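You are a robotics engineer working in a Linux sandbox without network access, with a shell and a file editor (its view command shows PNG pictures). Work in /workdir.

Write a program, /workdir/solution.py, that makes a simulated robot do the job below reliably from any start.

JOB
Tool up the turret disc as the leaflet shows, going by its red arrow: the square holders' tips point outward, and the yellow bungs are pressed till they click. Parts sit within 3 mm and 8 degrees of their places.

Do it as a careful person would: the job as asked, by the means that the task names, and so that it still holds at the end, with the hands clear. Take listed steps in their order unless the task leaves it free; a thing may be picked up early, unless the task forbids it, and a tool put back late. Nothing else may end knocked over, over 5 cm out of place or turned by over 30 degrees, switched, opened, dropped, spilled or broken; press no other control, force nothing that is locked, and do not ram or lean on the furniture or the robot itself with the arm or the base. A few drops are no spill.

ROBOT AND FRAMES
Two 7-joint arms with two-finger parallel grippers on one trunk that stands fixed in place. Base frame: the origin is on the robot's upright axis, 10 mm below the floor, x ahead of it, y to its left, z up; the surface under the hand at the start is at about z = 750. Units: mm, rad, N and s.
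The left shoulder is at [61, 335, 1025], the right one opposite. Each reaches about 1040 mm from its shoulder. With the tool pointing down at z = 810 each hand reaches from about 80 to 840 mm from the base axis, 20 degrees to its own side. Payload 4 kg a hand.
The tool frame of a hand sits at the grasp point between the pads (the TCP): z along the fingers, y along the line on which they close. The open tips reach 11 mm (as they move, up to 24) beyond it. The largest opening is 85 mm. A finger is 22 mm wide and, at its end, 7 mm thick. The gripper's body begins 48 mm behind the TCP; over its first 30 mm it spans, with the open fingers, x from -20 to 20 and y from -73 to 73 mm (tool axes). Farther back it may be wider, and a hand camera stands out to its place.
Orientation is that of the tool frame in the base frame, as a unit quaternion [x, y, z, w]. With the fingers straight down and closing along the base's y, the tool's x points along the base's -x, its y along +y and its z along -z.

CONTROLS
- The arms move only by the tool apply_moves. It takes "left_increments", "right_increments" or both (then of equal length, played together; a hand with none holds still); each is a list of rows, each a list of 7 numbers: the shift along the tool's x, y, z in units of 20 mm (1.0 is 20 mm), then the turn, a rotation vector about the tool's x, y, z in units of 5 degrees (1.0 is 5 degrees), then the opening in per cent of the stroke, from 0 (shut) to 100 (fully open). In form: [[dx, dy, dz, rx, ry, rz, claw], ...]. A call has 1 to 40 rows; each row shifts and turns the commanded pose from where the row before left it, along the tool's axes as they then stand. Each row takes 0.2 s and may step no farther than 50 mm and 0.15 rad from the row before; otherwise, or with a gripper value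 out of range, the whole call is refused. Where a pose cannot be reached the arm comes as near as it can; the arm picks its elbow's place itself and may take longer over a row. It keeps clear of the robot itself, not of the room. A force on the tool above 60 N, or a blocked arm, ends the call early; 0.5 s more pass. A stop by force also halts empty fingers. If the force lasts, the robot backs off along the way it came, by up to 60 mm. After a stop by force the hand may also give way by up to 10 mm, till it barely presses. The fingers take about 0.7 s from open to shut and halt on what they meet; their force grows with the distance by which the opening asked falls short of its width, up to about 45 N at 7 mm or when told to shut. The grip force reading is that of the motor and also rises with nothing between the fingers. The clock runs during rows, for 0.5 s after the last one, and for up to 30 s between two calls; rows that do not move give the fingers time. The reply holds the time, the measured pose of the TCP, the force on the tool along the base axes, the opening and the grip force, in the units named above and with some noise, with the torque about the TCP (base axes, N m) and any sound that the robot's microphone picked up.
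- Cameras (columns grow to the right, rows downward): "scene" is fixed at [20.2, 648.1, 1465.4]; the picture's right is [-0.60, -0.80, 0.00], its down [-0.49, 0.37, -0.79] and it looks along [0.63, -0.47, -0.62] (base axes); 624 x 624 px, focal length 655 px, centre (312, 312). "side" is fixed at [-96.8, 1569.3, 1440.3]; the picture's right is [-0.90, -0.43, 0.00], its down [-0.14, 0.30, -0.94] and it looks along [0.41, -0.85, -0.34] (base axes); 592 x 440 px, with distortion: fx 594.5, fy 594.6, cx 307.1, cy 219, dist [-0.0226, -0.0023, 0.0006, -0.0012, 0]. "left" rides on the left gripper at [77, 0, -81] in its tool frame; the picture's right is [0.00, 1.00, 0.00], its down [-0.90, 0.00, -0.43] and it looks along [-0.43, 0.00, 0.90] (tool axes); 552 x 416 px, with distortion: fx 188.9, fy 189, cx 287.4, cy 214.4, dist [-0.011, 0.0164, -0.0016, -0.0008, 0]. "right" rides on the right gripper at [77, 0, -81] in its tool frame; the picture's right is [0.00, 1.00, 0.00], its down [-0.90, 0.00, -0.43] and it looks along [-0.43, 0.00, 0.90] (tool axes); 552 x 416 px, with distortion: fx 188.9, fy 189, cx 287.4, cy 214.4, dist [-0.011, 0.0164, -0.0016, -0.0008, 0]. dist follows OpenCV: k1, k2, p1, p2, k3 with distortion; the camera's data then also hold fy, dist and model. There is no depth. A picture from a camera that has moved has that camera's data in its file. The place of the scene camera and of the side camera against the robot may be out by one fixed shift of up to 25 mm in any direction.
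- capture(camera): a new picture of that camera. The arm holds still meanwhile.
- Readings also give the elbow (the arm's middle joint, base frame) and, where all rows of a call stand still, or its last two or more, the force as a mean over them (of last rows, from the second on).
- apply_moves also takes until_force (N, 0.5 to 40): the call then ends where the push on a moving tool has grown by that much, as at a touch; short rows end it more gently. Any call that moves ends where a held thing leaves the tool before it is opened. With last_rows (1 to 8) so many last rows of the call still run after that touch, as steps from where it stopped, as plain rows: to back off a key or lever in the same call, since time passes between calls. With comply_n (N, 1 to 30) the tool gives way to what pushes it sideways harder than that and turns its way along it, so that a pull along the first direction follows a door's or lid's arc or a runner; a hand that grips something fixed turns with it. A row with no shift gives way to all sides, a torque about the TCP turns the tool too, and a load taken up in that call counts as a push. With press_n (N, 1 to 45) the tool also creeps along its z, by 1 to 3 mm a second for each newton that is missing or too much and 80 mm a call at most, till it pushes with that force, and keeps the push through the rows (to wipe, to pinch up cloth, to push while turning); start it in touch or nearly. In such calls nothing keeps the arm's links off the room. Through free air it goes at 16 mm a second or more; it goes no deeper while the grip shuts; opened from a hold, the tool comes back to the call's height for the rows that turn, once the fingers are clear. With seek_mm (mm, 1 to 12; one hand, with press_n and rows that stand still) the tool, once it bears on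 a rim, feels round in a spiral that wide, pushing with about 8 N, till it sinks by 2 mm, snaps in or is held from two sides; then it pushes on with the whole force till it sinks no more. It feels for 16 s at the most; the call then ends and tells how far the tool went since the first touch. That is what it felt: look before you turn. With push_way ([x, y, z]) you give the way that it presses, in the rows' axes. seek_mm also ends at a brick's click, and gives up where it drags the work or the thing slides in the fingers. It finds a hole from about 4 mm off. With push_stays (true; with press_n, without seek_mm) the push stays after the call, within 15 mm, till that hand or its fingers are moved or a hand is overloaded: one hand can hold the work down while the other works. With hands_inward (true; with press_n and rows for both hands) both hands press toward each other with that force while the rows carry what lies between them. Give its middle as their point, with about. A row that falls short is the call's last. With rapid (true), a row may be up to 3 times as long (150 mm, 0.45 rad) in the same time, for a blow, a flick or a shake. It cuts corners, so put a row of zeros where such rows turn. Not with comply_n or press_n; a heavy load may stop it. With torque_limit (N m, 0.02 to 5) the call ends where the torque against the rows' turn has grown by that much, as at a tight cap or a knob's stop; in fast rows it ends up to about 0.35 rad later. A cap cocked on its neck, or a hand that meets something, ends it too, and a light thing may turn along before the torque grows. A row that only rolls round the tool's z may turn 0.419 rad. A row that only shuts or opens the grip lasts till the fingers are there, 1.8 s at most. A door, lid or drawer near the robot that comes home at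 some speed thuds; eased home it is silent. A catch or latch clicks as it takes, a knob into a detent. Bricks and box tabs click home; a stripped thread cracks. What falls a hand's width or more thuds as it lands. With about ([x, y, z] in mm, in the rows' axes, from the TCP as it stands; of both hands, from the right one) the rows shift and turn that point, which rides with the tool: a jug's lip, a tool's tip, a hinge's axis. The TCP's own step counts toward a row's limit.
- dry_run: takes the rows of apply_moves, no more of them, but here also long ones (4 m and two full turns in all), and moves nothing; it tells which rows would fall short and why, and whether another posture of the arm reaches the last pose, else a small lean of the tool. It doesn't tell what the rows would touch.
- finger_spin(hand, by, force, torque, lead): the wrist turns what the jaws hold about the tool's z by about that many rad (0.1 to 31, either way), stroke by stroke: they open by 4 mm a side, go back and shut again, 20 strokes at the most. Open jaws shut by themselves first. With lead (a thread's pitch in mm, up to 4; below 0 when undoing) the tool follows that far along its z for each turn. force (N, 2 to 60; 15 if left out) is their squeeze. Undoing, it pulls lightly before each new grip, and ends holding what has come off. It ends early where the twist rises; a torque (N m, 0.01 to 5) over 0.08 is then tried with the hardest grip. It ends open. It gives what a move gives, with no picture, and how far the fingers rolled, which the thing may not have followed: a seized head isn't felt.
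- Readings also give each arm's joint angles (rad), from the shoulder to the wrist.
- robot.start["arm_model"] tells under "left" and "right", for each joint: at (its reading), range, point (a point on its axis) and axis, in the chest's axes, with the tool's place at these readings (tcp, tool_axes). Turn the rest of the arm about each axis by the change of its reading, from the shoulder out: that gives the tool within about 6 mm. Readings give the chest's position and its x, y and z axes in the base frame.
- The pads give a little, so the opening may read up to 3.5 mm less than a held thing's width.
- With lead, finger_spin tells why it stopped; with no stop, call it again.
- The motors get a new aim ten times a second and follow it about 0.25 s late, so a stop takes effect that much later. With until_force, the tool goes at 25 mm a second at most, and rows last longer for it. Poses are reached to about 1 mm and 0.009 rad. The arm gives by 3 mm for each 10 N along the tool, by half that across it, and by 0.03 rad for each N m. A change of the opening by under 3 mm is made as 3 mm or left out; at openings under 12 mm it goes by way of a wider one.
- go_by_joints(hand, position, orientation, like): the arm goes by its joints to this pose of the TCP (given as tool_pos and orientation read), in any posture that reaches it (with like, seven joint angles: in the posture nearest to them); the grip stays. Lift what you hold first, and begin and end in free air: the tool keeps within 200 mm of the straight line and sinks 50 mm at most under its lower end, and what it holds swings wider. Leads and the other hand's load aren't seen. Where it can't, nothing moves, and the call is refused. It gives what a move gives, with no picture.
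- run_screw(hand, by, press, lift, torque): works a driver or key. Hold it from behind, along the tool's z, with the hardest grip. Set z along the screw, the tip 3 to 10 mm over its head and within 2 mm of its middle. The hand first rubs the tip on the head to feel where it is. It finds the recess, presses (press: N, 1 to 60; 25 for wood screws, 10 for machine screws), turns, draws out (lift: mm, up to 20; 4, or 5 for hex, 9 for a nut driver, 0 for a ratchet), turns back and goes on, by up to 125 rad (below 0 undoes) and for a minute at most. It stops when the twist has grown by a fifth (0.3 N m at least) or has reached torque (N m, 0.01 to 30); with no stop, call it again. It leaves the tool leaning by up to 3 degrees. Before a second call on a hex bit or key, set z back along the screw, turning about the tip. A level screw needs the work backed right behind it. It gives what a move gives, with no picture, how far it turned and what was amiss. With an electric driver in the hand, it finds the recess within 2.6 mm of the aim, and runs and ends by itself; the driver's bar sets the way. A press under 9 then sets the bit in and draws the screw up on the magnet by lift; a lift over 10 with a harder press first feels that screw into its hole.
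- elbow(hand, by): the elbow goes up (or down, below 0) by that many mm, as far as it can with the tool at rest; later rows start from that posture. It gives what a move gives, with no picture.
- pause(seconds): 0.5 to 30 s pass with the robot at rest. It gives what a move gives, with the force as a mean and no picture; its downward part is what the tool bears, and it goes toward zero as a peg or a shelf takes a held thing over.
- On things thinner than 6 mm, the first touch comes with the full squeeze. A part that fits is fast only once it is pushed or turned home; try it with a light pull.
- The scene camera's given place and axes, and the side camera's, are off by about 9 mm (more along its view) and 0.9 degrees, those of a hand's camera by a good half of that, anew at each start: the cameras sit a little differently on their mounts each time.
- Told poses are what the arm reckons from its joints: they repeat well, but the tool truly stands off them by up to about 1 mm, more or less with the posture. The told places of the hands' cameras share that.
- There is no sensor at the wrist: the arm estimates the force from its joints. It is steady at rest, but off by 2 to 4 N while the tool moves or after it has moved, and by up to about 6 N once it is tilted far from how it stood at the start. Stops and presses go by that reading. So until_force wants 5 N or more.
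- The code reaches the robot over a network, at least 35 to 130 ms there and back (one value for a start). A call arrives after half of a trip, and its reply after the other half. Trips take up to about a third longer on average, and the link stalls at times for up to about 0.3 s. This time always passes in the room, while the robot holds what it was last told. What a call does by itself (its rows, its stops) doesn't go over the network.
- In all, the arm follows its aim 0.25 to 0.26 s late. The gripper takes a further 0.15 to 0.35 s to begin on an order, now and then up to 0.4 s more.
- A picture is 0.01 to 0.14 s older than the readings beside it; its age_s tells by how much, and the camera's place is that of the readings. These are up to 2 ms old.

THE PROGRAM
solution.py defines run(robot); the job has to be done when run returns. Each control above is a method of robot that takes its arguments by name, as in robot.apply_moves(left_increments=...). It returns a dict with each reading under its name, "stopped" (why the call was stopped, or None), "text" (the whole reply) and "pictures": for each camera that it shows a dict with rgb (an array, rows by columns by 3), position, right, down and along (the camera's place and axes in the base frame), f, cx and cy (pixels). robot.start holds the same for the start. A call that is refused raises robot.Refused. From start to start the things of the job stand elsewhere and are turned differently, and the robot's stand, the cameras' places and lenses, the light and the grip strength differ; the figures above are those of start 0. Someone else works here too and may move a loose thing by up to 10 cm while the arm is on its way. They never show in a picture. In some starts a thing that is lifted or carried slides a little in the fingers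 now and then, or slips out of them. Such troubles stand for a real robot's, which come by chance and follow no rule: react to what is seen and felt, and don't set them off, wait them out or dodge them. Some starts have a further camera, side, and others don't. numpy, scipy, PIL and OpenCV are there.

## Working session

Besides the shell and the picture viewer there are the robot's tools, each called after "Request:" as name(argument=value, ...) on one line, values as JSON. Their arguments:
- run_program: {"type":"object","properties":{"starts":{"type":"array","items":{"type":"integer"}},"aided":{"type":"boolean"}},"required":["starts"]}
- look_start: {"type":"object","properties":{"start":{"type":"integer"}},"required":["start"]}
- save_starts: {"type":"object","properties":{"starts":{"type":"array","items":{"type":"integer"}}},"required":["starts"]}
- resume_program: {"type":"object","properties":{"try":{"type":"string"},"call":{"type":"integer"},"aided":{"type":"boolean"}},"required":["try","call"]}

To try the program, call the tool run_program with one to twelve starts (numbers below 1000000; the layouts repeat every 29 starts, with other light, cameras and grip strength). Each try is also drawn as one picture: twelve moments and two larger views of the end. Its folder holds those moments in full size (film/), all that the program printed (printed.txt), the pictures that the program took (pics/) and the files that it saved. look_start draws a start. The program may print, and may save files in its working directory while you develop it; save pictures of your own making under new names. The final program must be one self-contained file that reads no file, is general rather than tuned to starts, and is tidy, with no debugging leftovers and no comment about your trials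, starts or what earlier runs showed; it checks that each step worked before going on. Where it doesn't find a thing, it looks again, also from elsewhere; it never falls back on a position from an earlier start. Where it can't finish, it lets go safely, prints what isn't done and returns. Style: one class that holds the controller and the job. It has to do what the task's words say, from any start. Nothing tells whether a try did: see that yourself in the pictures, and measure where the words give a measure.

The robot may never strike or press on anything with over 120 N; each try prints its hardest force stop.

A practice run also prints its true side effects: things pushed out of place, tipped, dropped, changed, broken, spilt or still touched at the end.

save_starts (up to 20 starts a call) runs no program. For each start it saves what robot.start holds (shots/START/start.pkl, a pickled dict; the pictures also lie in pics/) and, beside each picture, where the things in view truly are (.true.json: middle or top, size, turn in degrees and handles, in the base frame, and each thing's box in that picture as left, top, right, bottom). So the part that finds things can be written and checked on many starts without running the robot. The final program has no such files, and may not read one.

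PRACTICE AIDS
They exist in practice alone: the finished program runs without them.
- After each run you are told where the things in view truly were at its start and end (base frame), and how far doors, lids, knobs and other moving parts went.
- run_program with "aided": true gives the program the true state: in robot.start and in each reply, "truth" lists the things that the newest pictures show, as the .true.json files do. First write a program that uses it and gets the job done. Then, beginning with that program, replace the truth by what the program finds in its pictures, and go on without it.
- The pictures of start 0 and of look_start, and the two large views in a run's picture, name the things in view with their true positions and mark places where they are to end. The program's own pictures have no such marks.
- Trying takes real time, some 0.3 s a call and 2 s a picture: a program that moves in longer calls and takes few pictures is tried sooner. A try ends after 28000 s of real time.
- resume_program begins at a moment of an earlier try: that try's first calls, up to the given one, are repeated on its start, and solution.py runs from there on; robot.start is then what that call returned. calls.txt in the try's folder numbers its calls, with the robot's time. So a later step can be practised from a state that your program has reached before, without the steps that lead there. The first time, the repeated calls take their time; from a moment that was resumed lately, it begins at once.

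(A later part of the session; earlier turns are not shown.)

Request:
run_program(starts=[300,301,302,303,304,305,306,307,308,309,310,311], aided=false)

```text
start 300: the program ran to its end; ended at 631 s after 267 calls; force stops 0; side effects: none; picture: runs/027_start300/film.png
truly, at the start (base frame, mm): roughing holder middle [523.0, 118.0, 777.0], turned -102.0 degrees; finishing holder middle [445.0, 124.0, 777.0], turned -139.0 degrees; round holder middle [641.0, 413.0, 778.0], turned -60.0 degrees; reducing sleeve middle [628.0, -306.0, 765.0], turned -108.0 degrees; coated drill middle [765.0, -121.0, 803.0], turned -102.0 degrees; round holder middle [743.0, 228.0, 786.0], turned -89.0 degrees; reducing sleeve middle [547.0, -242.0, 765.0], turned 100.0 degrees; countersink middle [784.0, 99.0, 785.0], turned -171.0 degrees; round holder middle [641.0, 157.0, 778.0], turned -94.0 degrees; reducing sleeve middle [610.0, -158.0, 765.0], turned 128.0 degrees; reamer middle [742.0, -229.0, 808.0], turned -102.0 degrees; station bung middle [449.0, -123.0, 762.0], turned 25.0 degrees; station bung middle [419.0, -247.0, 762.0], turned 68.0 degrees; station bung middle [443.0, -318.0, 762.0], turned 9.0 degrees; short nylon block middle [523.0, 249.0, 814.0], turned 120.0 degrees
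truly, at the end (base frame, mm): roughing holder middle [531.0, -1.0, 813.0], turned -179.0 degrees; finishing holder middle [714.0, 2.0, 813.0], turned 1.0 degrees; round holder middle [567.0, -57.0, 814.0], turned -112.0 degrees; reducing sleeve middle [680.0, -54.0, 837.0], turned -72.0 degrees; coated drill middle [567.0, -56.0, 868.0], turned -89.0 degrees; round holder middle [680.0, -55.0, 814.0], turned -154.0 degrees; reducing sleeve middle [567.0, -56.0, 837.0], turned 121.0 degrees; countersink middle [680.0, -54.0, 855.0], turned 178.0 degrees; round holder middle [621.0, 81.0, 814.0], turned -76.0 degrees; reducing sleeve middle [621.0, 81.0, 837.0], turned 142.0 degrees; reamer middle [621.0, 81.0, 873.0], turned -83.0 degrees; station bung middle [624.0, -79.0, 818.0], turned 86.0 degrees; station bung middle [679.0, 58.0, 818.0], turned 102.0 degrees; station bung middle [565.0, 56.0, 818.0], turned 44.0 degrees; short nylon block middle [523.0, 249.0, 814.0], turned 120.0 degrees

start 301: the program ran to its end; ended at 547 s after 241 calls; force stops 0; side effects: none; picture: runs/027_start301/film.png
truly, at the start (base frame, mm): roughing holder middle [102.0, 630.0, 768.0], turned -17.0 degrees; finishing holder middle [308.0, 507.0, 768.0], turned -60.0 degrees; round holder middle [182.0, 812.0, 769.0], turned 112.0 degrees; reducing sleeve middle [674.0, 425.0, 756.0], turned 96.0 degrees; coated drill middle [654.0, 314.0, 794.0], turned -30.0 degrees; round holder middle [318.0, 705.0, 777.0], turned -38.0 degrees; reducing sleeve middle [787.0, 382.0, 756.0], turned -166.0 degrees; countersink middle [493.0, 338.0, 776.0], turned -80.0 degrees; round holder middle [373.0, 663.0, 777.0], turned -38.0 degrees; reducing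 sleeve middle [633.0, 499.0, 756.0], turned 32.0 degrees; reamer middle [750.0, 259.0, 799.0], turned -30.0 degrees; station bung middle [598.0, 413.0, 752.0], turned -12.0 degrees; station bung middle [537.0, 309.0, 752.0], turned -56.0 degrees; station bung middle [514.0, 209.0, 752.0], turned -48.0 degrees; long nylon block middle [318.0, 705.0, 758.0], turned -38.0 degrees; short nylon block middle [238.0, 615.0, 758.0], turned -43.0 degrees
truly, at the end (base frame, mm): roughing holder middle [424.0, 448.0, 804.0], turned -133.0 degrees; finishing holder middle [549.0, 582.0, 804.0], turned 47.0 degrees; round holder middle [489.0, 435.0, 805.0], turned 38.0 degrees; reducing sleeve middle [567.0, 518.0, 828.0], turned 101.0 degrees; coated drill middle [490.0, 436.0, 859.0], turned -4.0 degrees; round holder middle [428.0, 570.0, 805.0], turned -54.0 degrees; reducing sleeve middle [428.0, 570.0, 828.0], turned -143.0 degrees; countersink middle [567.0, 518.0, 846.0], turned -68.0 degrees; round holder middle [567.0, 518.0, 805.0], turned -110.0 degrees; reducing sleeve middle [490.0, 436.0, 828.0], turned 28.0 degrees; reamer middle [428.0, 570.0, 864.0], turned 15.0 degrees; station bung middle [407.0, 512.0, 809.0], turned 18.0 degrees; station bung middle [483.0, 596.0, 809.0], turned 59.0 degrees; station bung middle [545.0, 460.0, 809.0], turned -69.0 degrees; long nylon block middle [318.0, 705.0, 758.0], turned -38.0 degrees; short nylon block middle [238.0, 615.0, 758.0], turned -43.0 degrees

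start 302: the program ran to its end; ended at 624 s after 263 calls; force stops 0; side effects: none; picture: runs/027_start302/film.png
truly, at the start (base frame, mm): roughing holder middle [435.0, 180.0, 776.0], turned -72.0 degrees; finishing holder middle [514.0, 30.0, 776.0], turned -176.0 degrees; round holder middle [488.0, 352.0, 777.0], turned -53.0 degrees; reducing sleeve middle [569.0, -230.0, 764.0], turned 26.0 degrees; coated drill middle [799.0, -181.0, 802.0], turned -75.0 degrees; round holder middle [742.0, 261.0, 785.0], turned -85.0 degrees; reducing sleeve middle [506.0, -238.0, 764.0], turned 142.0 degrees; countersink middle [841.0, -86.0, 784.0], turned 117.0 degrees; round holder middle [637.0, 150.0, 777.0], turned -161.0 degrees; reducing sleeve middle [558.0, -140.0, 764.0], turned 102.0 degrees; reamer middle [827.0, -287.0, 807.0], turned -75.0 degrees; station bung middle [728.0, -217.0, 761.0], turned 170.0 degrees; station bung middle [548.0, -289.0, 761.0], turned -168.0 degrees; station bung middle [575.0, -414.0, 761.0], turned -52.0 degrees; short nylon block middle [521.0, 184.0, 766.0], turned -81.0 degrees; long nylon block middle [742.0, 261.0, 766.0], turned -85.0 degrees
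truly, at the end (base frame, mm): roughing holder middle [565.0, -62.0, 812.0], turned -170.0 degrees; finishing holder middle [746.0, -32.0, 812.0], turned 9.0 degrees; round holder middle [642.0, 32.0, 813.0], turned -72.0 degrees; reducing sleeve middle [609.0, -111.0, 836.0], turned 36.0 degrees; coated drill middle [609.0, -111.0, 867.0], turned -70.0 degrees; round holder middle [721.0, -93.0, 813.0], turned -148.0 degrees; reducing sleeve middle [721.0, -93.0, 836.0], turned 158.0 degrees; countersink middle [720.0, -93.0, 854.0], turned 128.0 degrees; round holder middle [609.0, -112.0, 813.0], turned 179.0 degrees; reducing sleeve middle [642.0, 32.0, 836.0], turned 99.0 degrees; reamer middle [642.0, 32.0, 872.0], turned -45.0 degrees; station bung middle [702.0, 18.0, 817.0], turned -142.0 degrees; station bung middle [590.0, 0.0, 818.0], turned 139.0 degrees; station bung middle [669.0, -126.0, 817.0], turned -21.0 degrees

start 303: the program ran to its end; ended at 642 s after 283 calls; force stops 0; side effects: none; picture: runs/027_start303/film.png
truly, at the start (base frame, mm): roughing holder middle [605.0, 73.0, 773.0], turned 169.0 degrees; finishing holder middle [481.0, -27.0, 765.0], turned 104.0 degrees; round holder middle [672.0, 170.0, 766.0], turned -128.0 degrees; reducing sleeve middle [461.0, -202.0, 753.0], turned 154.0 degrees; coated drill middle [674.0, -444.0, 790.0], turned -96.0 degrees; round holder middle [694.0, 70.0, 766.0], turned -3.0 degrees; reducing sleeve middle [570.0, -510.0, 753.0], turned 92.0 degrees; countersink middle [771.0, -423.0, 773.0], turned 9.0 degrees; round holder middle [663.0, -63.0, 766.0], turned 18.0 degrees; reducing sleeve middle [715.0, -645.0, 753.0], turned -156.0 degrees; reamer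 middle [662.0, -553.0, 796.0], turned -96.0 degrees; station bung middle [463.0, -293.0, 749.0], turned -104.0 degrees; station bung middle [562.0, -412.0, 749.0], turned -74.0 degrees; station bung middle [445.0, -469.0, 749.0], turned 179.0 degrees; drill block middle [668.0, -499.0, 751.0], turned -96.0 degrees; short nylon block middle [609.0, 36.0, 755.0], turned -101.0 degrees
truly, at the end (base frame, mm): roughing holder middle [554.0, -204.0, 801.0], turned 170.0 degrees; finishing holder middle [734.0, -237.0, 801.0], turned -10.0 degrees; round holder middle [659.0, -142.0, 802.0], turned -147.0 degrees; reducing sleeve middle [578.0, -266.0, 825.0], turned 134.0 degrees; coated drill middle [578.0, -266.0, 855.0], turned -86.0 degrees; round holder middle [689.0, -287.0, 802.0], turned -3.0 degrees; reducing sleeve middle [690.0, -287.0, 825.0], turned 94.0 degrees; countersink middle [690.0, -288.0, 843.0], turned 23.0 degrees; round holder middle [578.0, -266.0, 802.0], turned 62.0 degrees; reducing sleeve middle [659.0, -142.0, 825.0], turned -109.0 degrees; reamer middle [659.0, -142.0, 861.0], turned -51.0 degrees; station bung middle [629.0, -300.0, 805.0], turned -99.0 degrees; station bung middle [599.0, -155.0, 805.0], turned -112.0 degrees; station bung middle [710.0, -176.0, 806.0], turned -136.0 degrees; drill block middle [668.0, -499.0, 751.0], turned -96.0 degrees

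start 304: the program ran to its end; ended at 648 s after 277 calls; force stops 0; side effects: none; picture: runs/027_start304/film.png
truly, at the start (base frame, mm): roughing holder middle [533.0, 356.0, 763.0], turned -159.0 degrees; finishing holder middle [376.0, 329.0, 763.0], turned 123.0 degrees; round holder middle [615.0, 524.0, 772.0], turned -85.0 degrees; reducing sleeve middle [658.0, 306.0, 751.0], turned 11.0 degrees; coated drill middle [742.0, -28.0, 788.0], turned -69.0 degrees; round holder middle [621.0, 454.0, 772.0], turned -85.0 degrees; reducing sleeve middle [442.0, -3.0, 751.0], turned 158.0 degrees; countersink middle [848.0, -170.0, 771.0], turned 6.0 degrees; round holder middle [627.0, 384.0, 772.0], turned -85.0 degrees; reducing sleeve middle [652.0, -78.0, 751.0], turned 154.0 degrees; reamer middle [780.0, -131.0, 794.0], turned -69.0 degrees; station bung middle [575.0, 14.0, 747.0], turned 149.0 degrees; station bung middle [652.0, -205.0, 747.0], turned 179.0 degrees; station bung middle [599.0, -160.0, 747.0], turned -98.0 degrees; short nylon block middle [446.0, 385.0, 799.0], turned 75.0 degrees; drill block middle [761.0, -80.0, 749.0], turned -69.0 degrees
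truly, at the end (base frame, mm): roughing holder middle [508.0, 143.0, 799.0], turned -166.0 degrees; finishing holder middle [686.0, 186.0, 799.0], turned 13.0 degrees; round holder middle [578.0, 242.0, 800.0], turned -125.0 degrees; reducing sleeve middle [665.0, 123.0, 823.0], turned -38.0 degrees; coated drill middle [556.0, 96.0, 853.0], turned -76.0 degrees; round holder middle [665.0, 123.0, 800.0], turned -159.0 degrees; reducing sleeve middle [555.0, 96.0, 823.0], turned 163.0 degrees; countersink middle [665.0, 123.0, 841.0], turned 53.0 degrees; round holder middle [555.0, 96.0, 800.0], turned -120.0 degrees; reducing sleeve middle [578.0, 242.0, 823.0], turned 170.0 degrees; reamer middle [578.0, 243.0, 859.0], turned -47.0 degrees; station bung middle [616.0, 87.0, 803.0], turned 160.0 degrees; station bung middle [529.0, 206.0, 803.0], turned 166.0 degrees; station bung middle [639.0, 233.0, 803.0], turned -149.0 degrees; short nylon block middle [446.0, 385.0, 799.0], turned 75.0 degrees; long nylon block middle [621.0, 454.0, 753.0], turned -85.0 degrees

start 305: the program ran to its end; ended at 670 s after 290 calls; force stops 0; side effects: none; picture: runs/027_start305/film.png
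truly, at the start (base frame, mm): roughing holder middle [617.0, -233.0, 767.0], turned -83.0 degrees; finishing holder middle [469.0, -372.0, 767.0], turned -2.0 degrees; round holder middle [746.0, -364.0, 768.0], turned 33.0 degrees; reducing sleeve middle [554.0, -666.0, 755.0], turned 52.0 degrees; coated drill middle [290.0, -710.0, 793.0], turned -138.0 degrees; round holder middle [677.0, -592.0, 776.0], turned -150.0 degrees; reducing sleeve middle [321.0, -630.0, 755.0], turned -106.0 degrees; countersink middle [355.0, -459.0, 775.0], turned 39.0 degrees; round holder middle [607.0, -480.0, 768.0], turned -161.0 degrees; reducing sleeve middle [418.0, -721.0, 755.0], turned -63.0 degrees; reamer middle [208.0, -784.0, 798.0], turned -138.0 degrees; station bung middle [211.0, -528.0, 752.0], turned -1.0 degrees; station bung middle [214.0, -628.0, 752.0], turned -122.0 degrees; station bung middle [119.0, -589.0, 752.0], turned 160.0 degrees; short nylon block middle [604.0, -350.0, 757.0], turned -147.0 degrees
truly, at the end (base frame, mm): roughing holder middle [397.0, -491.0, 803.0], turned 124.0 degrees; finishing holder middle [499.0, -643.0, 803.0], turned -56.0 degrees; round holder middle [515.0, -523.0, 804.0], turned 12.0 degrees; reducing sleeve middle [515.0, -523.0, 827.0], turned 51.0 degrees; coated drill middle [370.0, -551.0, 858.0], turned -124.0 degrees; round holder middle [432.0, -646.0, 804.0], turned -139.0 degrees; reducing sleeve middle [432.0, -646.0, 827.0], turned -160.0 degrees; countersink middle [432.0, -646.0, 845.0], turned 32.0 degrees; round holder middle [370.0, -551.0, 804.0], turned -125.0 degrees; reducing sleeve middle [370.0, -551.0, 827.0], turned -41.0 degrees; reamer middle [515.0, -523.0, 863.0], turned -88.0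 degrees; station bung middle [526.0, -583.0, 808.0], turned 34.0 degrees; station bung middle [381.0, -611.0, 808.0], turned -93.0 degrees; station bung middle [464.0, -489.0, 808.0], turned -49.0 degrees; drill block middle [250.0, -746.0, 753.0], turned -138.0 degrees; long nylon block middle [677.0, -592.0, 757.0], turned -150.0 degrees

start 306: the program ran to its end; ended at 988 s after 419 calls; force stops 0; side effects: none; picture: runs/027_start306/film.png
truly, at the start (base frame, mm): roughing holder middle [576.0, 383.0, 769.0], turned 65.0 degrees; finishing holder middle [632.0, 271.0, 777.0], turned 156.0 degrees; round holder middle [711.0, 448.0, 770.0], turned 96.0 degrees; reducing sleeve middle [445.0, -274.0, 757.0], turned 43.0 degrees; coated drill middle [723.0, -164.0, 795.0], turned -97.0 degrees; round holder middle [790.0, 354.0, 778.0], turned -92.0 degrees; reducing sleeve middle [617.0, -384.0, 757.0], turned -7.0 degrees; countersink middle [746.0, -105.0, 777.0], turned 125.0 degrees; round holder middle [684.0, 172.0, 770.0], turned 24.0 degrees; reducing sleeve middle [452.0, -194.0, 757.0], turned -2.0 degrees; reamer middle [710.0, -273.0, 800.0], turned -97.0 degrees; station bung middle [531.0, 15.0, 754.0], turned 72.0 degrees; station bung middle [611.0, -131.0, 754.0], turned 154.0 degrees; station bung middle [553.0, -196.0, 754.0], turned 170.0 degrees; short nylon block middle [657.0, 298.0, 759.0], turned -114.0 degrees; long nylon block middle [790.0, 354.0, 759.0], turned -92.0 degrees
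truly, at the end (base frame, mm): roughing holder middle [581.0, 60.0, 805.0], turned 172.0 degrees; finishing holder middle [761.0, 33.0, 805.0], turned -9.0 degrees; round holder middle [607.0, -2.0, 806.0], turned 30.0 degrees; reducing sleeve middle [719.0, -18.0, 829.0], turned 98.0 degrees; coated drill middle [607.0, -1.0, 860.0], turned -73.0 degrees; round holder middle [719.0, -18.0, 806.0], turned -164.0 degrees; reducing sleeve middle [683.0, 125.0, 829.0], turned 176.0 degrees; countersink middle [719.0, -18.0, 847.0], turned 125.0 degrees; round holder middle [683.0, 125.0, 806.0], turned 103.0 degrees; reducing sleeve middle [607.0, -1.0, 829.0], turned 17.0 degrees; reamer middle [683.0, 125.0, 865.0], turned -62.0 degrees; station bung middle [735.0, 94.0, 810.0], turned 54.0 degrees; station bung middle [623.0, 110.0, 810.0], turned 143.0 degrees; station bung middle [659.0, -33.0, 810.0], turned -123.0 degrees

start 307: the program ran to its end; ended at 623 s after 267 calls; force stops 0; side effects: none; picture: runs/027_start307/film.png
truly, at the start (base frame, mm): roughing holder middle [536.0, 331.0, 780.0], turned -173.0 degrees; finishing holder middle [471.0, 269.0, 772.0], turned -99.0 degrees; round holder middle [554.0, 414.0, 773.0], turned 86.0 degrees; reducing sleeve middle [627.0, -103.0, 760.0], turned 66.0 degrees; coated drill middle [773.0, -149.0, 797.0], turned -114.0 degrees; round holder middle [627.0, 337.0, 773.0], turned -148.0 degrees; reducing sleeve middle [680.0, -92.0, 760.0], turned -155.0 degrees; countersink middle [848.0, -101.0, 780.0], turned -66.0 degrees; round holder middle [796.0, 132.0, 773.0], turned -7.0 degrees; reducing sleeve middle [625.0, -250.0, 760.0], turned -144.0 degrees; reamer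 middle [729.0, -249.0, 803.0], turned -114.0 degrees; station bung middle [532.0, -41.0, 756.0], turned -4.0 degrees; station bung middle [560.0, -242.0, 756.0], turned 35.0 degrees; station bung middle [543.0, -319.0, 756.0], turned 173.0 degrees; short nylon block middle [551.0, 298.0, 762.0], turned -83.0 degrees; drill block middle [751.0, -199.0, 758.0], turned -114.0 degrees
truly, at the end (base frame, mm): roughing holder middle [584.0, 50.0, 808.0], turned -173.0 degrees; finishing holder middle [766.0, 72.0, 808.0], turned 7.0 degrees; round holder middle [738.0, 11.0, 809.0], turned 30.0 degrees; reducing sleeve middle [626.0, -1.0, 832.0], turned 77.0 degrees; coated drill middle [626.0, -1.0, 862.0], turned -87.0 degrees; round holder middle [625.0, -2.0, 809.0], turned 179.0 degrees; reducing sleeve middle [666.0, 141.0, 832.0], turned -178.0 degrees; countersink middle [738.0, 11.0, 850.0], turned -67.0 degrees; round holder middle [666.0, 141.0, 809.0], turned -95.0 degrees; reducing sleeve middle [738.0, 11.0, 832.0], turned -127.0 degrees; reamer middle [666.0, 141.0, 868.0], turned -85.0 degrees; station bung middle [684.0, -18.0, 812.0], turned 67.0 degrees; station bung middle [724.0, 124.0, 812.0], turned 130.0 degrees; station bung middle [612.0, 110.0, 812.0], turned 142.0 degrees; short nylon block middle [551.0, 298.0, 762.0], turned -83.0 degrees

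start 308: the program ran to its end; ended at 687 s after 287 calls; force stops 0; side effects: none; picture: runs/027_start308/film.png
truly, at the start (base frame, mm): roughing holder middle [632.0, 322.0, 769.0], turned -174.0 degrees; finishing holder middle [650.0, 145.0, 777.0], turned -179.0 degrees; round holder middle [643.0, 418.0, 770.0], turned -55.0 degrees; reducing sleeve middle [563.0, -154.0, 757.0], turned 67.0 degrees; coated drill middle [668.0, -194.0, 794.0], turned -93.0 degrees; round holder middle [766.0, 215.0, 770.0], turned 134.0 degrees; reducing sleeve middle [555.0, -23.0, 757.0], turned 39.0 degrees; countersink middle [758.0, -197.0, 777.0], turned 82.0 degrees; round holder middle [845.0, 184.0, 778.0], turned -122.0 degrees; reducing sleeve middle [480.0, -347.0, 757.0], turned 63.0 degrees; reamer middle [661.0, -304.0, 800.0], turned -93.0 degrees; station bung middle [450.0, -125.0, 753.0], turned 89.0 degrees; station bung middle [512.0, -108.0, 753.0], turned -59.0 degrees; station bung middle [543.0, -244.0, 753.0], turned 119.0 degrees; drill block middle [664.0, -249.0, 755.0], turned -93.0 degrees; short nylon block middle [661.0, 180.0, 759.0], turned -89.0 degrees
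truly, at the end (base frame, mm): roughing holder middle [598.0, 11.0, 805.0], turned 166.0 degrees; finishing holder middle [776.0, -34.0, 805.0], turned -15.0 degrees; round holder middle [618.0, -52.0, 806.0], turned -126.0 degrees; reducing sleeve middle [619.0, -52.0, 829.0], turned 76.0 degrees; coated drill middle [619.0, -52.0, 859.0], turned -78.0 degrees; round holder middle [728.0, -80.0, 806.0], turned 68.0 degrees; reducing sleeve middle [707.0, 66.0, 829.0], turned -8.0 degrees; countersink middle [728.0, -80.0, 847.0], turned 93.0 degrees; round holder middle [707.0, 66.0, 806.0], turned 157.0 degrees; reducing sleeve middle [728.0, -80.0, 829.0], turned 76.0 degrees; reamer middle [707.0, 66.0, 865.0], turned -64.0 degrees; station bung middle [646.0, 57.0, 809.0], turned 86.0 degrees; station bung middle [667.0, -89.0, 809.0], turned -12.0 degrees; station bung middle [756.0, 29.0, 809.0], turned 144.0 degrees

start 309: the program ran to its end; ended at 602 s after 266 calls; force stops 0; side effects: none; picture: runs/027_start309/film.png
truly, at the start (base frame, mm): roughing holder middle [443.0, 352.0, 764.0], turned -171.0 degrees; finishing holder middle [442.0, 202.0, 764.0], turned -125.0 degrees; round holder middle [641.0, 298.0, 765.0], turned 4.0 degrees; reducing sleeve middle [476.0, -201.0, 752.0], turned 51.0 degrees; coated drill middle [696.0, -174.0, 790.0], turned -88.0 degrees; round holder middle [744.0, 328.0, 773.0], turned -74.0 degrees; reducing sleeve middle [793.0, 48.0, 752.0], turned 59.0 degrees; countersink middle [710.0, -370.0, 772.0], turned 142.0 degrees; round holder middle [609.0, 197.0, 765.0], turned -178.0 degrees; reducing sleeve middle [619.0, -276.0, 752.0], turned -114.0 degrees; reamer middle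 [699.0, -284.0, 795.0], turned -88.0 degrees; station bung middle [535.0, -174.0, 749.0], turned -88.0 degrees; station bung middle [453.0, -53.0, 749.0], turned 92.0 degrees; station bung middle [545.0, -350.0, 749.0], turned -121.0 degrees; short nylon block middle [541.0, 278.0, 754.0], turned -92.0 degrees; long nylon block middle [744.0, 328.0, 754.0], turned -74.0 degrees
truly, at the end (base frame, mm): roughing holder middle [537.0, 28.0, 800.0], turned 178.0 degrees; finishing holder middle [720.0, 22.0, 800.0], turned -2.0 degrees; round holder middle [683.0, -33.0, 801.0], turned -73.0 degrees; reducing sleeve middle [570.0, -30.0, 824.0], turned 68.0 degrees; coated drill middle [570.0, -30.0, 855.0], turned -79.0 degrees; round holder middle [631.0, 105.0, 801.0], turned -97.0 degrees; reducing sleeve middle [631.0, 105.0, 824.0], turned 45.0 degrees; countersink middle [684.0, -34.0, 842.0], turned 178.0 degrees; round holder middle [570.0, -30.0, 801.0], turned 148.0 degrees; reducing sleeve middle [684.0, -33.0, 824.0], turned -121.0 degrees; reamer middle [631.0, 105.0, 860.0], turned -55.0 degrees; station bung middle [687.0, 80.0, 805.0], turned -57.0 degrees; station bung middle [626.0, -55.0, 805.0], turned 104.0 degrees; station bung middle [574.0, 84.0, 805.0], turned -76.0 degrees; short nylon block middle [541.0, 278.0, 754.0], turned -92.0 degrees

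start 310: the program ran to its end; ended at 644 s after 273 calls; force stops 0; side effects: none; picture: runs/027_start310/film.png
truly, at the start (base frame, mm): roughing holder middle [500.0, 318.0, 782.0], turned -178.0 degrees; finishing holder middle [630.0, 216.0, 774.0], turned 65.0 degrees; round holder middle [728.0, 420.0, 783.0], turned -87.0 degrees; reducing sleeve middle [584.0, -161.0, 762.0], turned -71.0 degrees; coated drill middle [727.0, -168.0, 799.0], turned -109.0 degrees; round holder middle [823.0, 265.0, 775.0], turned -146.0 degrees; reducing sleeve middle [794.0, -331.0, 762.0], turned -53.0 degrees; countersink middle [749.0, -107.0, 782.0], turned 75.0 degrees; round holder middle [725.0, 193.0, 775.0], turned 18.0 degrees; reducing sleeve middle [486.0, -327.0, 762.0], turned 121.0 degrees; reamer middle [691.0, -272.0, 805.0], turned -109.0 degrees; station bung middle [527.0, -76.0, 758.0], turned 55.0 degrees; station bung middle [508.0, -268.0, 758.0], turned -75.0 degrees; station bung middle [560.0, -269.0, 758.0], turned 93.0 degrees; short nylon block middle [513.0, 283.0, 764.0], turned -88.0 degrees; drill block middle [709.0, -220.0, 760.0], turned -109.0 degrees
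truly, at the end (base frame, mm): roughing holder middle [571.0, 56.0, 810.0], turned 180.0 degrees; finishing holder middle [754.0, 55.0, 810.0], turned 0.0 degrees; round holder middle [606.0, -1.0, 811.0], turned -133.0 degrees; reducing sleeve middle [606.0, -1.0, 834.0], turned -64.0 degrees; coated drill middle [606.0, -1.0, 864.0], turned -96.0 degrees; round holder middle [719.0, -2.0, 811.0], turned 148.0 degrees; reducing sleeve middle [719.0, -1.0, 834.0], turned -26.0 degrees; countersink middle [719.0, -1.0, 852.0], turned 87.0 degrees; round holder middle [663.0, 135.0, 811.0], turned -27.0 degrees; reducing sleeve middle [663.0, 136.0, 834.0], turned -143.0 degrees; reamer middle [663.0, 136.0, 870.0], turned -63.0 degrees; station bung middle [662.0, -25.0, 814.0], turned 3.0 degrees; station bung middle [719.0, 111.0, 815.0], turned -4.0 degrees; station bung middle [606.0, 112.0, 814.0], turned 116.0 degrees; short nylon block middle [513.0, 284.0, 764.0], turned -87.0 degrees

start 311: the program ran to its end; ended at 607 s after 260 calls; force stops 0; side effects: none; picture: runs/027_start311/film.png
truly, at the start (base frame, mm): roughing holder middle [586.0, 162.0, 772.0], turned 176.0 degrees; finishing holder middle [534.0, 243.0, 764.0], turned 126.0 degrees; round holder middle [628.0, 251.0, 765.0], turned -94.0 degrees; reducing sleeve middle [547.0, -186.0, 752.0], turned -172.0 degrees; coated drill middle [697.0, -257.0, 790.0], turned -116.0 degrees; round holder middle [664.0, 178.0, 765.0], turned -89.0 degrees; reducing sleeve middle [610.0, -438.0, 752.0], turned -120.0 degrees; countersink middle [791.0, -261.0, 772.0], turned 174.0 degrees; round holder middle [784.0, 38.0, 765.0], turned -87.0 degrees; reducing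 sleeve middle [775.0, -194.0, 752.0], turned -7.0 degrees; reamer middle [649.0, -356.0, 795.0], turned -116.0 degrees; station bung middle [495.0, -231.0, 749.0], turned -73.0 degrees; station bung middle [557.0, -261.0, 749.0], turned -6.0 degrees; station bung middle [585.0, -520.0, 749.0], turned -117.0 degrees; short nylon block middle [595.0, 126.0, 754.0], turned -94.0 degrees; drill block middle [673.0, -307.0, 750.0], turned -116.0 degrees
truly, at the end (base frame, mm): roughing holder middle [587.0, -72.0, 800.0], turned -178.0 degrees; finishing holder middle [770.0, -65.0, 800.0], turned 2.0 degrees; round holder middle [624.0, -127.0, 801.0], turned -128.0 degrees; reducing sleeve middle [624.0, -126.0, 824.0], turned -168.0 degrees; coated drill middle [624.0, -126.0, 855.0], turned -111.0 degrees; round holder middle [737.0, -123.0, 801.0], turned -63.0 degrees; reducing sleeve middle [737.0, -123.0, 824.0], turned -99.0 degrees; countersink middle [737.0, -123.0, 842.0], turned -174.0 degrees; round holder middle [676.0, 12.0, 801.0], turned -78.0 degrees; reducing sleeve middle [676.0, 12.0, 824.0], turned 48.0 degrees; reamer middle [676.0, 12.0, 860.0], turned -74.0 degrees; station bung middle [620.0, -14.0, 805.0], turned -123.0 degrees; station bung middle [733.0, -10.0, 805.0], turned 69.0 degrees; station bung middle [681.0, -148.0, 805.0], turned -10.0 degrees
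```

```bash
cd /workdir && for d in runs/027_start3*; do echo "== $d"; cat $d/printed.txt | cut -c1-200 | head -20; done; ls runs/027_start306; head -5 runs/027_start306/calls.txt | cut -c1-400; grep -c -i click runs/027_start3*/calls.txt; grep -c -i thud runs/027_start3*/calls.txt
```

```text
== runs/027_start300
== runs/027_start301
== runs/027_start302
== runs/027_start303
== runs/027_start304
== runs/027_start305
== runs/027_start306
== runs/027_start307
== runs/027_start308
== runs/027_start309
== runs/027_start310
== runs/027_start311
calls.txt
film
film.png
pics
printed.txt
solution.py
1 4.2 s go_by_joints
2 13.1 s apply_moves
3 15.8 s apply_moves
4 23.5 s apply_moves
5 23.6 s capture
runs/027_start300/calls.txt:0
runs/027_start301/calls.txt:0
runs/027_start302/calls.txt:0
runs/027_start303/calls.txt:0
runs/027_start304/calls.txt:0
runs/027_start305/calls.txt:0
runs/027_start306/calls.txt:0
runs/027_start307/calls.txt:0
runs/027_start308/calls.txt:0
runs/027_start309/calls.txt:0
runs/027_start310/calls.txt:0
runs/027_start311/calls.txt:0
runs/027_start300/calls.txt:0
runs/027_start301/calls.txt:0
runs/027_start302/calls.txt:0
runs/027_start303/calls.txt:0
runs/027_start304/calls.txt:0
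runs/027_start305/calls.txt:0
runs/027_start306/calls.txt:0
runs/027_start307/calls.txt:0
runs/027_start308/calls.txt:0
runs/027_start309/calls.txt:0
runs/027_start310/calls.txt:0
runs/027_start311/calls.txt:0
```

View /workdir/runs/027_start306/film.png

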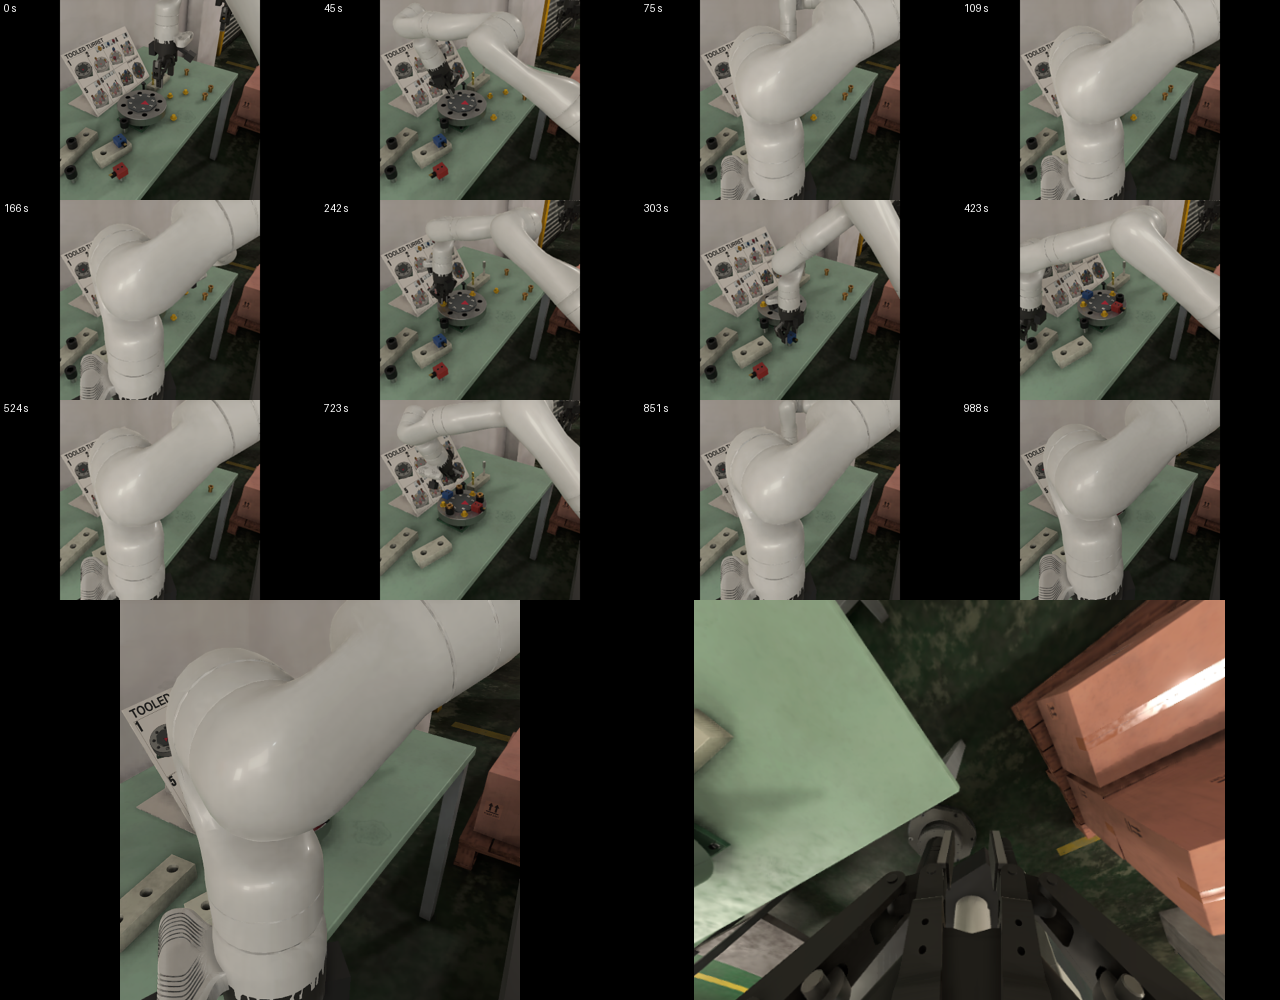

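```bash
cd /workdir && cat src/70_job.py src/90_run.py
```

```text
    # -------------------------------------------------------------- handling

    def sight(self, kind, place, view, others, free, ways=()):
        """Fits a thing near the given place in one view; also farther off, along these ways, if that fits better."""
        self.screen([view], others)
        fit = self.refine(kind, place, [view], np.array(free))
        if ways and fit.match < 0.55:
            place = self.climb(kind, place[None], [view], (3, 2, 2, 1.2, 1.2, 0.6), ways)[0]
            wide = self.refine(kind, place, [view], np.isin(range(6), ways) * np.repeat((3, 0.1), 3))
            if wide.match > fit.match and wide.score > fit.score + 0.12:
                self.say("!wide", kind=kind, old=fit.match, new=wide.match)  #D
                return wide
        return fit

    def rise(self, hand, by):
        return self.slide(hand, raised(self.aim[hand], by), 10.0)

    def holding(self):
        """Whether the part is still between the fingers. If it has gone, it is given time to come to rest."""
        if self.held and (self.held.slipped or self.width(self.held.hand) < self.held.width - 5):
            self.say("!lost", kind=self.held.kind, width=self.width(self.held.hand), z=carry(self.tool(self.held.hand) @ self.held.pose, SHAPES[self.held.kind].corners)[:, 2].min() - self.bench)  #D
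            self.note(self.robot.pause(seconds=4))
            if self.width(self.held.hand) > 3:
                self.set_aside()
            self.held, self.stale = None, True
        return self.held is not None

    def release(self):
        hand = self.held.hand
        self.drive(hand, [], grasps(self.held.kind).opening, rest=4)
        self.held = None
        self.rise(hand, 60)

    def pick(self, plan, misses):
        """Looks at the part from just above it, takes it and lifts it. Tells whether the hand has it."""
        hand, part, form = plan.hand, plan.part, SHAPES[plan.part.kind]
        opening, tool = grasps(part.kind).opening, plan.start @ plan.grasp
        gap = carry(part.pose, form.corners)[:, 2].max() + 20 - carry(tool, hand_skin(opening)[0])[:, 2].min()
        self.map_heights()
        arrived = self.travel(hand, raised(tool, gap), opening)
        part.sure = False
        if not arrived:
            return False
        spins = not form.round or abs(part.pose[2, 2]) < 0.99
        error, least = (0.4, 0.3) if part.kind in TOOLS else (0.8, 0.45)
        fit = self.sight(part.kind, plan.start, self.look(hand), self.things(part),
                         [error, error, 0, 0, 0, 0.04 * error * spins], (0, 1, 5)[:2 + spins])
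        self.say("sight", kind=part.kind, place=fit.pose, score=fit.score, match=fit.match, shift=(fit.pose - plan.start)[:2, 3], start=plan.start)  #D
        if fit.match < least * (1 - misses / 3):
            return False
        tool = fit.pose @ plan.grasp
        if self.slide(hand, tool, 5.0, until_force=12)["stopped"] and (self.tool(hand) - tool)[2, 3] > 3:
            self.say("!blocked", short=(self.tool(hand) - tool)[2, 3])  #D
            self.slide(hand, raised(tool, gap))
            return False
        self.drive(hand, [], 0, rest=4)
        miss = (inverse(self.tool(hand)) @ tool)[:3, 3] * (1, 0, 1)
        self.held = Record(kind=part.kind, hand=hand, pose=pose(miss) @ inverse(plan.grasp), width=plan.width,
                           slipped=False)
        self.say("grip", width=self.width(hand), want=plan.width)  #D
        if not -3.5 < self.width(hand) - plan.width < 2.5:
            self.say("!width", width=self.width(hand), want=plan.width)  #D
            self.release()
            return False
        self.forget(part)
        self.lift(hand)
        return self.holding()

    def lift(self, hand):
        """Lifts the gripped part, after drawing it out if it lies partly under the disc."""
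        middle, place = self.disc[:3, 3], self.tool(hand) @ self.held.pose
        points = carry(place, SHAPES[self.held.kind].skin) - middle
        under = DISC_RADIUS + 2 - np.linalg.norm(points[:, :2], axis=1).min()
        if under > 0 and points[:, 2].max() < -25:
            self.say("!under", depth=under)  #D
            way = unit((self.tool(hand)[:3, 3] - middle) * (1, 1, 0))
            self.slide(hand, pose((1.3 * under + 3) * way) @ self.aim[hand], 5.0)
        self.map_heights()
        self.rise(hand, np.clip(self.shortfall(self.aim[hand][None], self.held.width)[0], 15, 45))

    def bring(self, plan, height):
        """Carries the part to this height over its goal. Returns a view from there, or None if it didn't get there."""
        arrived = self.travel(plan.hand, raised(plan.goal @ inverse(self.held.pose), height))
        if self.holding() and not arrived:
            self.set_aside()
        if not self.held:
            return None
        view = self.look(plan.hand)
        self.held.pose = inverse(view.tool) @ self.between_pads(view, plan)
        return view

    def between_pads(self, view, plan):
        """The pose of the held part: as it was taken, unless the view shows that it has slid down."""
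        kind, place, play = self.held.kind, view.tool @ self.held.pose, np.array([1, 0, 1.5, 0, 0.015, 0])
        axes = np.column_stack([np.cross(view.tool[:3, 1], place[:3, 2]), view.tool[:3, 1], place[:3, 2]])
        self.screen([view], self.things())
        fit = self.refine(kind, place, [view], play * (0.3 if plan.start[2, 2] > 0.99 else 0.7), axes)
        ups = np.unique(np.linspace(UP, place[:3, :3] @ plan.start[2, :3], 4).round(1), axis=0)
        slid = max((self.refine(kind, pose(-way * unit(up)) @ place, [view], play, axes)
                    for up in ups for way in np.arange(3, SLIDE * SHAPES[kind].height + 4, 3)),
                   key=lambda fit: fit.match + 2 * fit.score)
        if slid.match > fit.match and slid.score > fit.score + 0.2:
            self.say("!slid", kind=kind, shift=((slid.pose - place)[:3, 3] @ axes)[::2])  #D
            fit = slid
        self.say("hold", kind=kind, old=self.held.pose, new=inverse(view.tool) @ fit.pose, score=fit.score, match=fit.match, shift=((fit.pose - place)[:3, 3] @ axes)[::2], turn=turn_of(fit.pose @ inverse(place)) @ axes[:, 1])  #D
        return fit.pose if fit.match > 0.3 else place

    def lower(self, goal):
        """Lowers the held part till it meets the bench, and lets go."""
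        hand, tool = self.held.hand, goal @ inverse(self.held.pose)
        self.slide(hand, raised(tool, 20), 10.0)
        self.slide(hand, raised(tool, -4), 2.0, until_force=6)
        self.say("down", off=(self.tool(hand) - tool)[:3, 3])  #D
        self.loose.append(Record(kind=self.held.kind, pose=goal, level=True, sure=False))
        self.release()

    def set_aside(self):
        """Puts down on a bare spot what the hand holds, as nearly at rest as the grip allows."""
        held = self.held
        part = Record(kind=held.kind, pose=self.tool(held.hand) @ held.pose)
        spots = pose(self.clearings(held.hand, part)[:, None], np.outer(circle(24), UP)).reshape(-1, 4, 4)
        lowest = carry(part.pose, SHAPES[held.kind].corners)[:, 2].min()
        goals = spots @ pose(-np.append(centre(part)[:2], lowest)) @ part.pose
        tools = goals @ inverse(held.pose)
        goal = goals[np.argmin(np.minimum(self.strain(held.hand, tools, 40), 9)
                               + self.crowding(raised(tools, 5), grasps(held.kind).opening, held.width))]
        self.say("!setaside", kind=held.kind)  #D
        self.travel(held.hand, raised(goal @ inverse(held.pose), 30))
        self.lower(goal)

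    def press(self, hand, forces, **options):
        """Presses straight down with one force after the other till it clicks. Tells whether it did."""
        way = (-self.tool(hand)[2, :3]).tolist()
        return any("snap" in self.drive(hand, [], rest=8, press_n=force, push_way=way, **options)["text"]
                   for force in forces)

    def insert(self, seat):
        """Lowers the held part into its seat, feeling for the hole if it meets the rim.

        Tells whether it is in the hole, and whether it was felt or heard to go home."""
        hand, kind = self.held.hand, self.held.kind
        tool, depth = seat @ inverse(self.held.pose), SEATS[kind][1] - SEATS[kind][2]
        forces = CLICK_FORCES if kind == "bung" else (18,)

        def short():
            return (self.tool(hand) - tool)[2, 3]

        def home(clicked):
            return clicked if kind == "bung" else short() < 2.5

        for spiral, height in ((4, 16), (7, 8), (11, 8)):
            self.slide(hand, raised(tool, depth + height), 10.0)
            if not self.holding():
                break
            clicked = "snap" in self.slide(hand, raised(tool, -5), 3.0, until_force=9)["text"]
            self.say("in", off=(self.tool(hand) - tool)[:3, 3], clicked=clicked)  #D
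            if not self.holding():
                break
            entered = short() < depth - 1.5 or kind == "bung"
            if home(clicked) or entered and home(self.press(hand, forces[:1], comply_n=2)):
                return True, True
            inside = short() < min(depth - 2, 12)
            if not inside:
                clicked = self.press(hand, (12,), seek_mm=spiral)
                inside = clicked or short() < depth - 3 or "sank" in self.state["text"]
                self.say("!seek", kind=kind, off=(self.tool(hand) - tool)[:3, 3], clicked=clicked, stop=str(self.state["stopped"])[28:45])  #D
            if inside and self.holding():
                return True, home(clicked) or home(self.press(hand, forces, comply_n=2))
        return False, False

    def seat_part(self, plan):
        """Takes the held part to its station, and checks that it sits there."""
        hand, kind, station = plan.hand, plan.part.kind, plan.station
        taker, mouth, foot = SEATS[kind]
        view = self.bring(plan, mouth - foot + 36)
        if not view:
            return
        others = [thing for thing in self.things(self.seated.get((taker, station))) if thing.kind != "disc"]
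        place = self.seat(taker, station)
        fit = self.sight(taker, place, view, [*others, Record(kind=kind, pose=view.tool @ self.held.pose)],
                         [0.5, 0.5, 0, 0, 0, 0])
        self.say("taker", kind=taker, place=fit.pose, score=fit.score, match=fit.match, shift=(fit.pose - place)[:2, 3])  #D
        inside, home = self.insert(pose((fit.pose - place)[:3, 3] * ramp(fit.match, 0.3, 0.8)) @ plan.goal)
        if not self.holding():
            return
        if not inside:
            self.set_aside()
            self.stale = True
            return
        self.release()
        fit = self.sight(kind, plan.goal, self.look(hand), self.things(), [0.4, 0.4, 1, 0, 0, 0.1 * (kind in SQUARES)])
        self.say("seated" if home else "!unsure", kind=kind, place=fit.pose, score=fit.score, match=fit.match, shift=(fit.pose - plan.goal)[:3, 3], home=home)  #D
        if home and fit.match > 0.2 and self.in_place(fit, station):
            self.count(kind, station)
        else:
            self.loose.append(Record(kind=kind, pose=fit.pose, level=True, sure=False))

    def press_home(self, part):
        """Presses on a bung's top with the shut fingers. Tells whether a click was heard."""
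        spins, pitches = lattice(circle(12), np.linspace(-0.6, 0.6, 9)).T
        tools = (pose(carry(part.pose, SHAPES[part.kind].height * UP)[0]) @ facing(spins, pitches)
                 @ pose(np.outer(np.sign(pitches.round(2)), (-0.7 * PAD, 0, 0)) - tip_reach(0) * UP))
        hand = self.nearest_hand(centre(part))
        self.map_heights(but=part)
        costs = self.strain(hand, tools, 30) + self.crowding(tools, 0, 0)
        self.map_heights()
        if np.isinf(costs.min()) or not self.travel(hand, raised(tools[costs.argmin()], 20), 0):
            return False
        clicked = "snap" in self.slide(hand, raised(tools[costs.argmin()], -12), 3.0, until_force=8)["text"]
        clicked = clicked or self.press(hand, CLICK_FORCES, comply_n=2)
        self.say("!top", kind=part.kind, off=(self.tool(hand) - tools[costs.argmin()])[:3, 3], clicked=clicked)  #D
        self.rise(hand, 60)
        return clicked

    def shove(self, part):
        """Pushes a part that can't be gripped toward the open. Tells whether there was a way to."""
        plan = self.plan_shove(part)
        self.say("!shove", kind=part.kind, cost=plan and plan.cost, length=plan and plan.length, plan=plan, part=part)  #D
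        if not plan:
            return False
        above = raised(plan.tool, np.clip(self.shortfall(plan.tool[None], 0)[0], 20, 50))
        if self.travel(plan.hand, above, 0) and not self.slide(plan.hand, plan.tool, 5.0, until_force=10)["stopped"]:
            self.slide(plan.hand, pose((plan.length + 8) * plan.way) @ plan.tool, 3.0, until_force=10)
            part.pose = pose((self.tool(plan.hand) - plan.tool)[:3, 3] * (0.8, 0.8, 0)) @ part.pose
            self.slide(plan.hand, pose(-5 * plan.way) @ self.aim[plan.hand], 3.0)
        self.rise(plan.hand, 40)
        part.sure = False
        return True

    # -------------------------------------------------------------- the job

    def count(self, kind, station):
        self.seated[kind, station] = Record(kind=kind, pose=self.seat(kind, station), level=True, sure=True)

    def in_place(self, part, station, aside=2.5, proud=2.0, turn=0.09):
        """Whether a part sits in a station within these limits."""
        miss = inverse(self.seat(part.kind, station)) @ part.pose
        return (np.linalg.norm(miss[:2, 3]) < aside and abs(miss[2, 3]) < proud and miss[2, 2] > np.cos(turn)
                and (SHAPES[part.kind].round or miss[0, 0] > np.cos(turn)))

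    def settle(self, part, station):
        """Whether a part that already stands in its hole is home there. A bung is pressed once more for that."""
        if part.kind == "bung" and self.in_place(part, station, 5, 9, 0.35):
            part.sure = self.press_home(part) or self.in_place(part, station)
            return part.sure
        return self.in_place(part, station)

    def sure_parts(self, kind):
        """The loose parts of this kind whose poses are certain, after as much looking as that takes."""
        for pitch in (0.0, 0.5, -0.5, None):
            for part in [] if self.stale else [*self.loose, *self.doubts]:
                if not part.sure and part.kind in self.missing():
                    self.inspect(part)
            if pitch is None or not (self.stale or kind in self.missing()):
                return [part for part in self.loose if part.kind == kind and part.sure]
            self.survey(pitch)

    def grip_cost(self, part):
        self.map_heights(but=part)
        plans = [self.plan(hand, part, self.alike(part.kind, part.pose)) for hand in self.hands]
        return min((plan.cost for plan in plans if plan), default=np.inf)

    def neighbours(self, part, place, within):
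        return [other for other in self.loose
                if other.sure and other is not part and distance(other.pose, place) < within]

    def walled_in(self, plan):
        """The plan that moves aside a part which would be hard to grip after the given plan, or None."""
        for part in self.neighbours(plan.part, plan.goal, 140 if plan.station else 0):
            self.count(plan.part.kind, plan.station)
            later = self.grip_cost(part)
            del self.seated[plan.part.kind, plan.station]
            if later > 3.5 and later > self.grip_cost(part) + 1.5:
                self.say("!aside", kind=part.kind, later=later)  #D
                return self.next_move(part, None)
        return None

    def make_room(self, part):
        """The plan that moves aside a neighbour which keeps the fingers from a part, or None."""
        for other in self.neighbours(part, part.pose, 110):
            self.forget(other)
            helps = np.isfinite(self.grip_cost(part))
            self.loose.append(other)
            if helps and other.kind not in TOOLS and (plan := self.next_move(other, None)):
                return plan
        return None

    def on_disc(self, part):
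        points = carry(inverse(self.disc) @ part.pose, SHAPES[part.kind].corners)
        return np.any((np.linalg.norm(points[:, :2], axis=1) < DISC_RADIUS) & (points[:, 2] > -1))

    def do_step(self, kind, station):
        """Gets a part of this kind into its station, in as many moves as that takes."""
        misses = 0
        for _ in range(16):
            parts = self.sure_parts(kind)
            parts = [part for part in parts if self.on_disc(part)][:1] or parts
            if not parts:
                return
            if self.settle(parts[0], station):
                self.forget(parts[0])
                self.count(kind, station)
                return
            moves = [self.next_move(part, station) for part in parts]
            plan = min(filter(None, moves), key=lambda plan: plan.cost, default=None) or self.make_room(parts[0])
            if not plan or misses == 3:
                misses = 0
                if self.shove(plan.part if plan else parts[0]):
                    continue
            if not plan:
                self.say("!noplan", kind=kind, parts=len(moves))  #D
                return
            plan = self.walled_in(plan) or plan
            self.say("plan", kind=plan.part.kind, station=plan.station, hand=plan.hand, cost=plan.cost, tilts=np.degrees(np.arccos([plan.start[2, 2].clip(-1, 1), plan.goal[2, 2].clip(-1, 1), -(plan.start @ plan.grasp)[2, 2].clip(-1, 1), -(plan.goal @ plan.grasp)[2, 2].clip(-1, 1)])), plan=plan)  #D
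            misses = 0 if self.pick(plan, misses) else misses + 1
            if self.held and plan.station:
                self.seat_part(plan)
            elif self.held and self.bring(plan, 30):
                self.lower(plan.goal)
            self.map_heights()
            if (kind, station) in self.seated:
                return

    def check_tips(self):
        """Sets a square holder again if the later work has turned its tip aside."""
        for (kind, station), part in list(self.seated.items()):
            if kind in SQUARES:
                views = self.look_closely(part)
                self.screen(views, self.things(part))
                turns = part.pose @ pose(turn=np.outer(circle(72), UP))
                fit = self.refine(kind, turns[self.rate(kind, turns, views)[0].argmax()], views,
                                  np.array([0.5, 0.5, 0.5, 0, 0, 0.1]))
                self.say("tips", kind=kind, score=fit.score, match=fit.match, turn=np.degrees(turn_of(inverse(part.pose) @ fit.pose)))  #D
                if not self.in_place(fit, station):
                    del self.seated[kind, station]
                    self.loose.append(Record(kind=kind, pose=fit.pose, level=True, sure=False))
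                    self.do_step(kind, station)

    def work(self):
        """Does the leaflet's steps in their order, clears the hands and tells what is left undone."""
        try:
            for hand in HANDS:
                self.tidy_arm(hand)
            self.get_bearings()
            for kind, station in STEPS:
                if SEATS[kind][0] == "station" or (SEATS[kind][0], station) in self.seated:
                    self.do_step(kind, station)
            self.check_tips()
        except (RuntimeError, self.robot.Refused) as trouble:
            print("Stopped:", trouble)
            self.aim = {hand: self.tool(hand) for hand in HANDS}
            if self.held:
                self.set_aside()
        for hand in HANDS:
            self.park(hand)
        for kind, station in STEPS:
            if (kind, station) not in self.seated:
                print(f"Not done: the {kind} of station {station} is not in place.")
        self.say("!end")  #D


def run(robot):
    robot = Logged(robot)  #D
    try:  #D
        TurretJob(robot).work()  #D
    finally:  #D
        robot.save()  #D
    return  #D
    TurretJob(robot).work()
```

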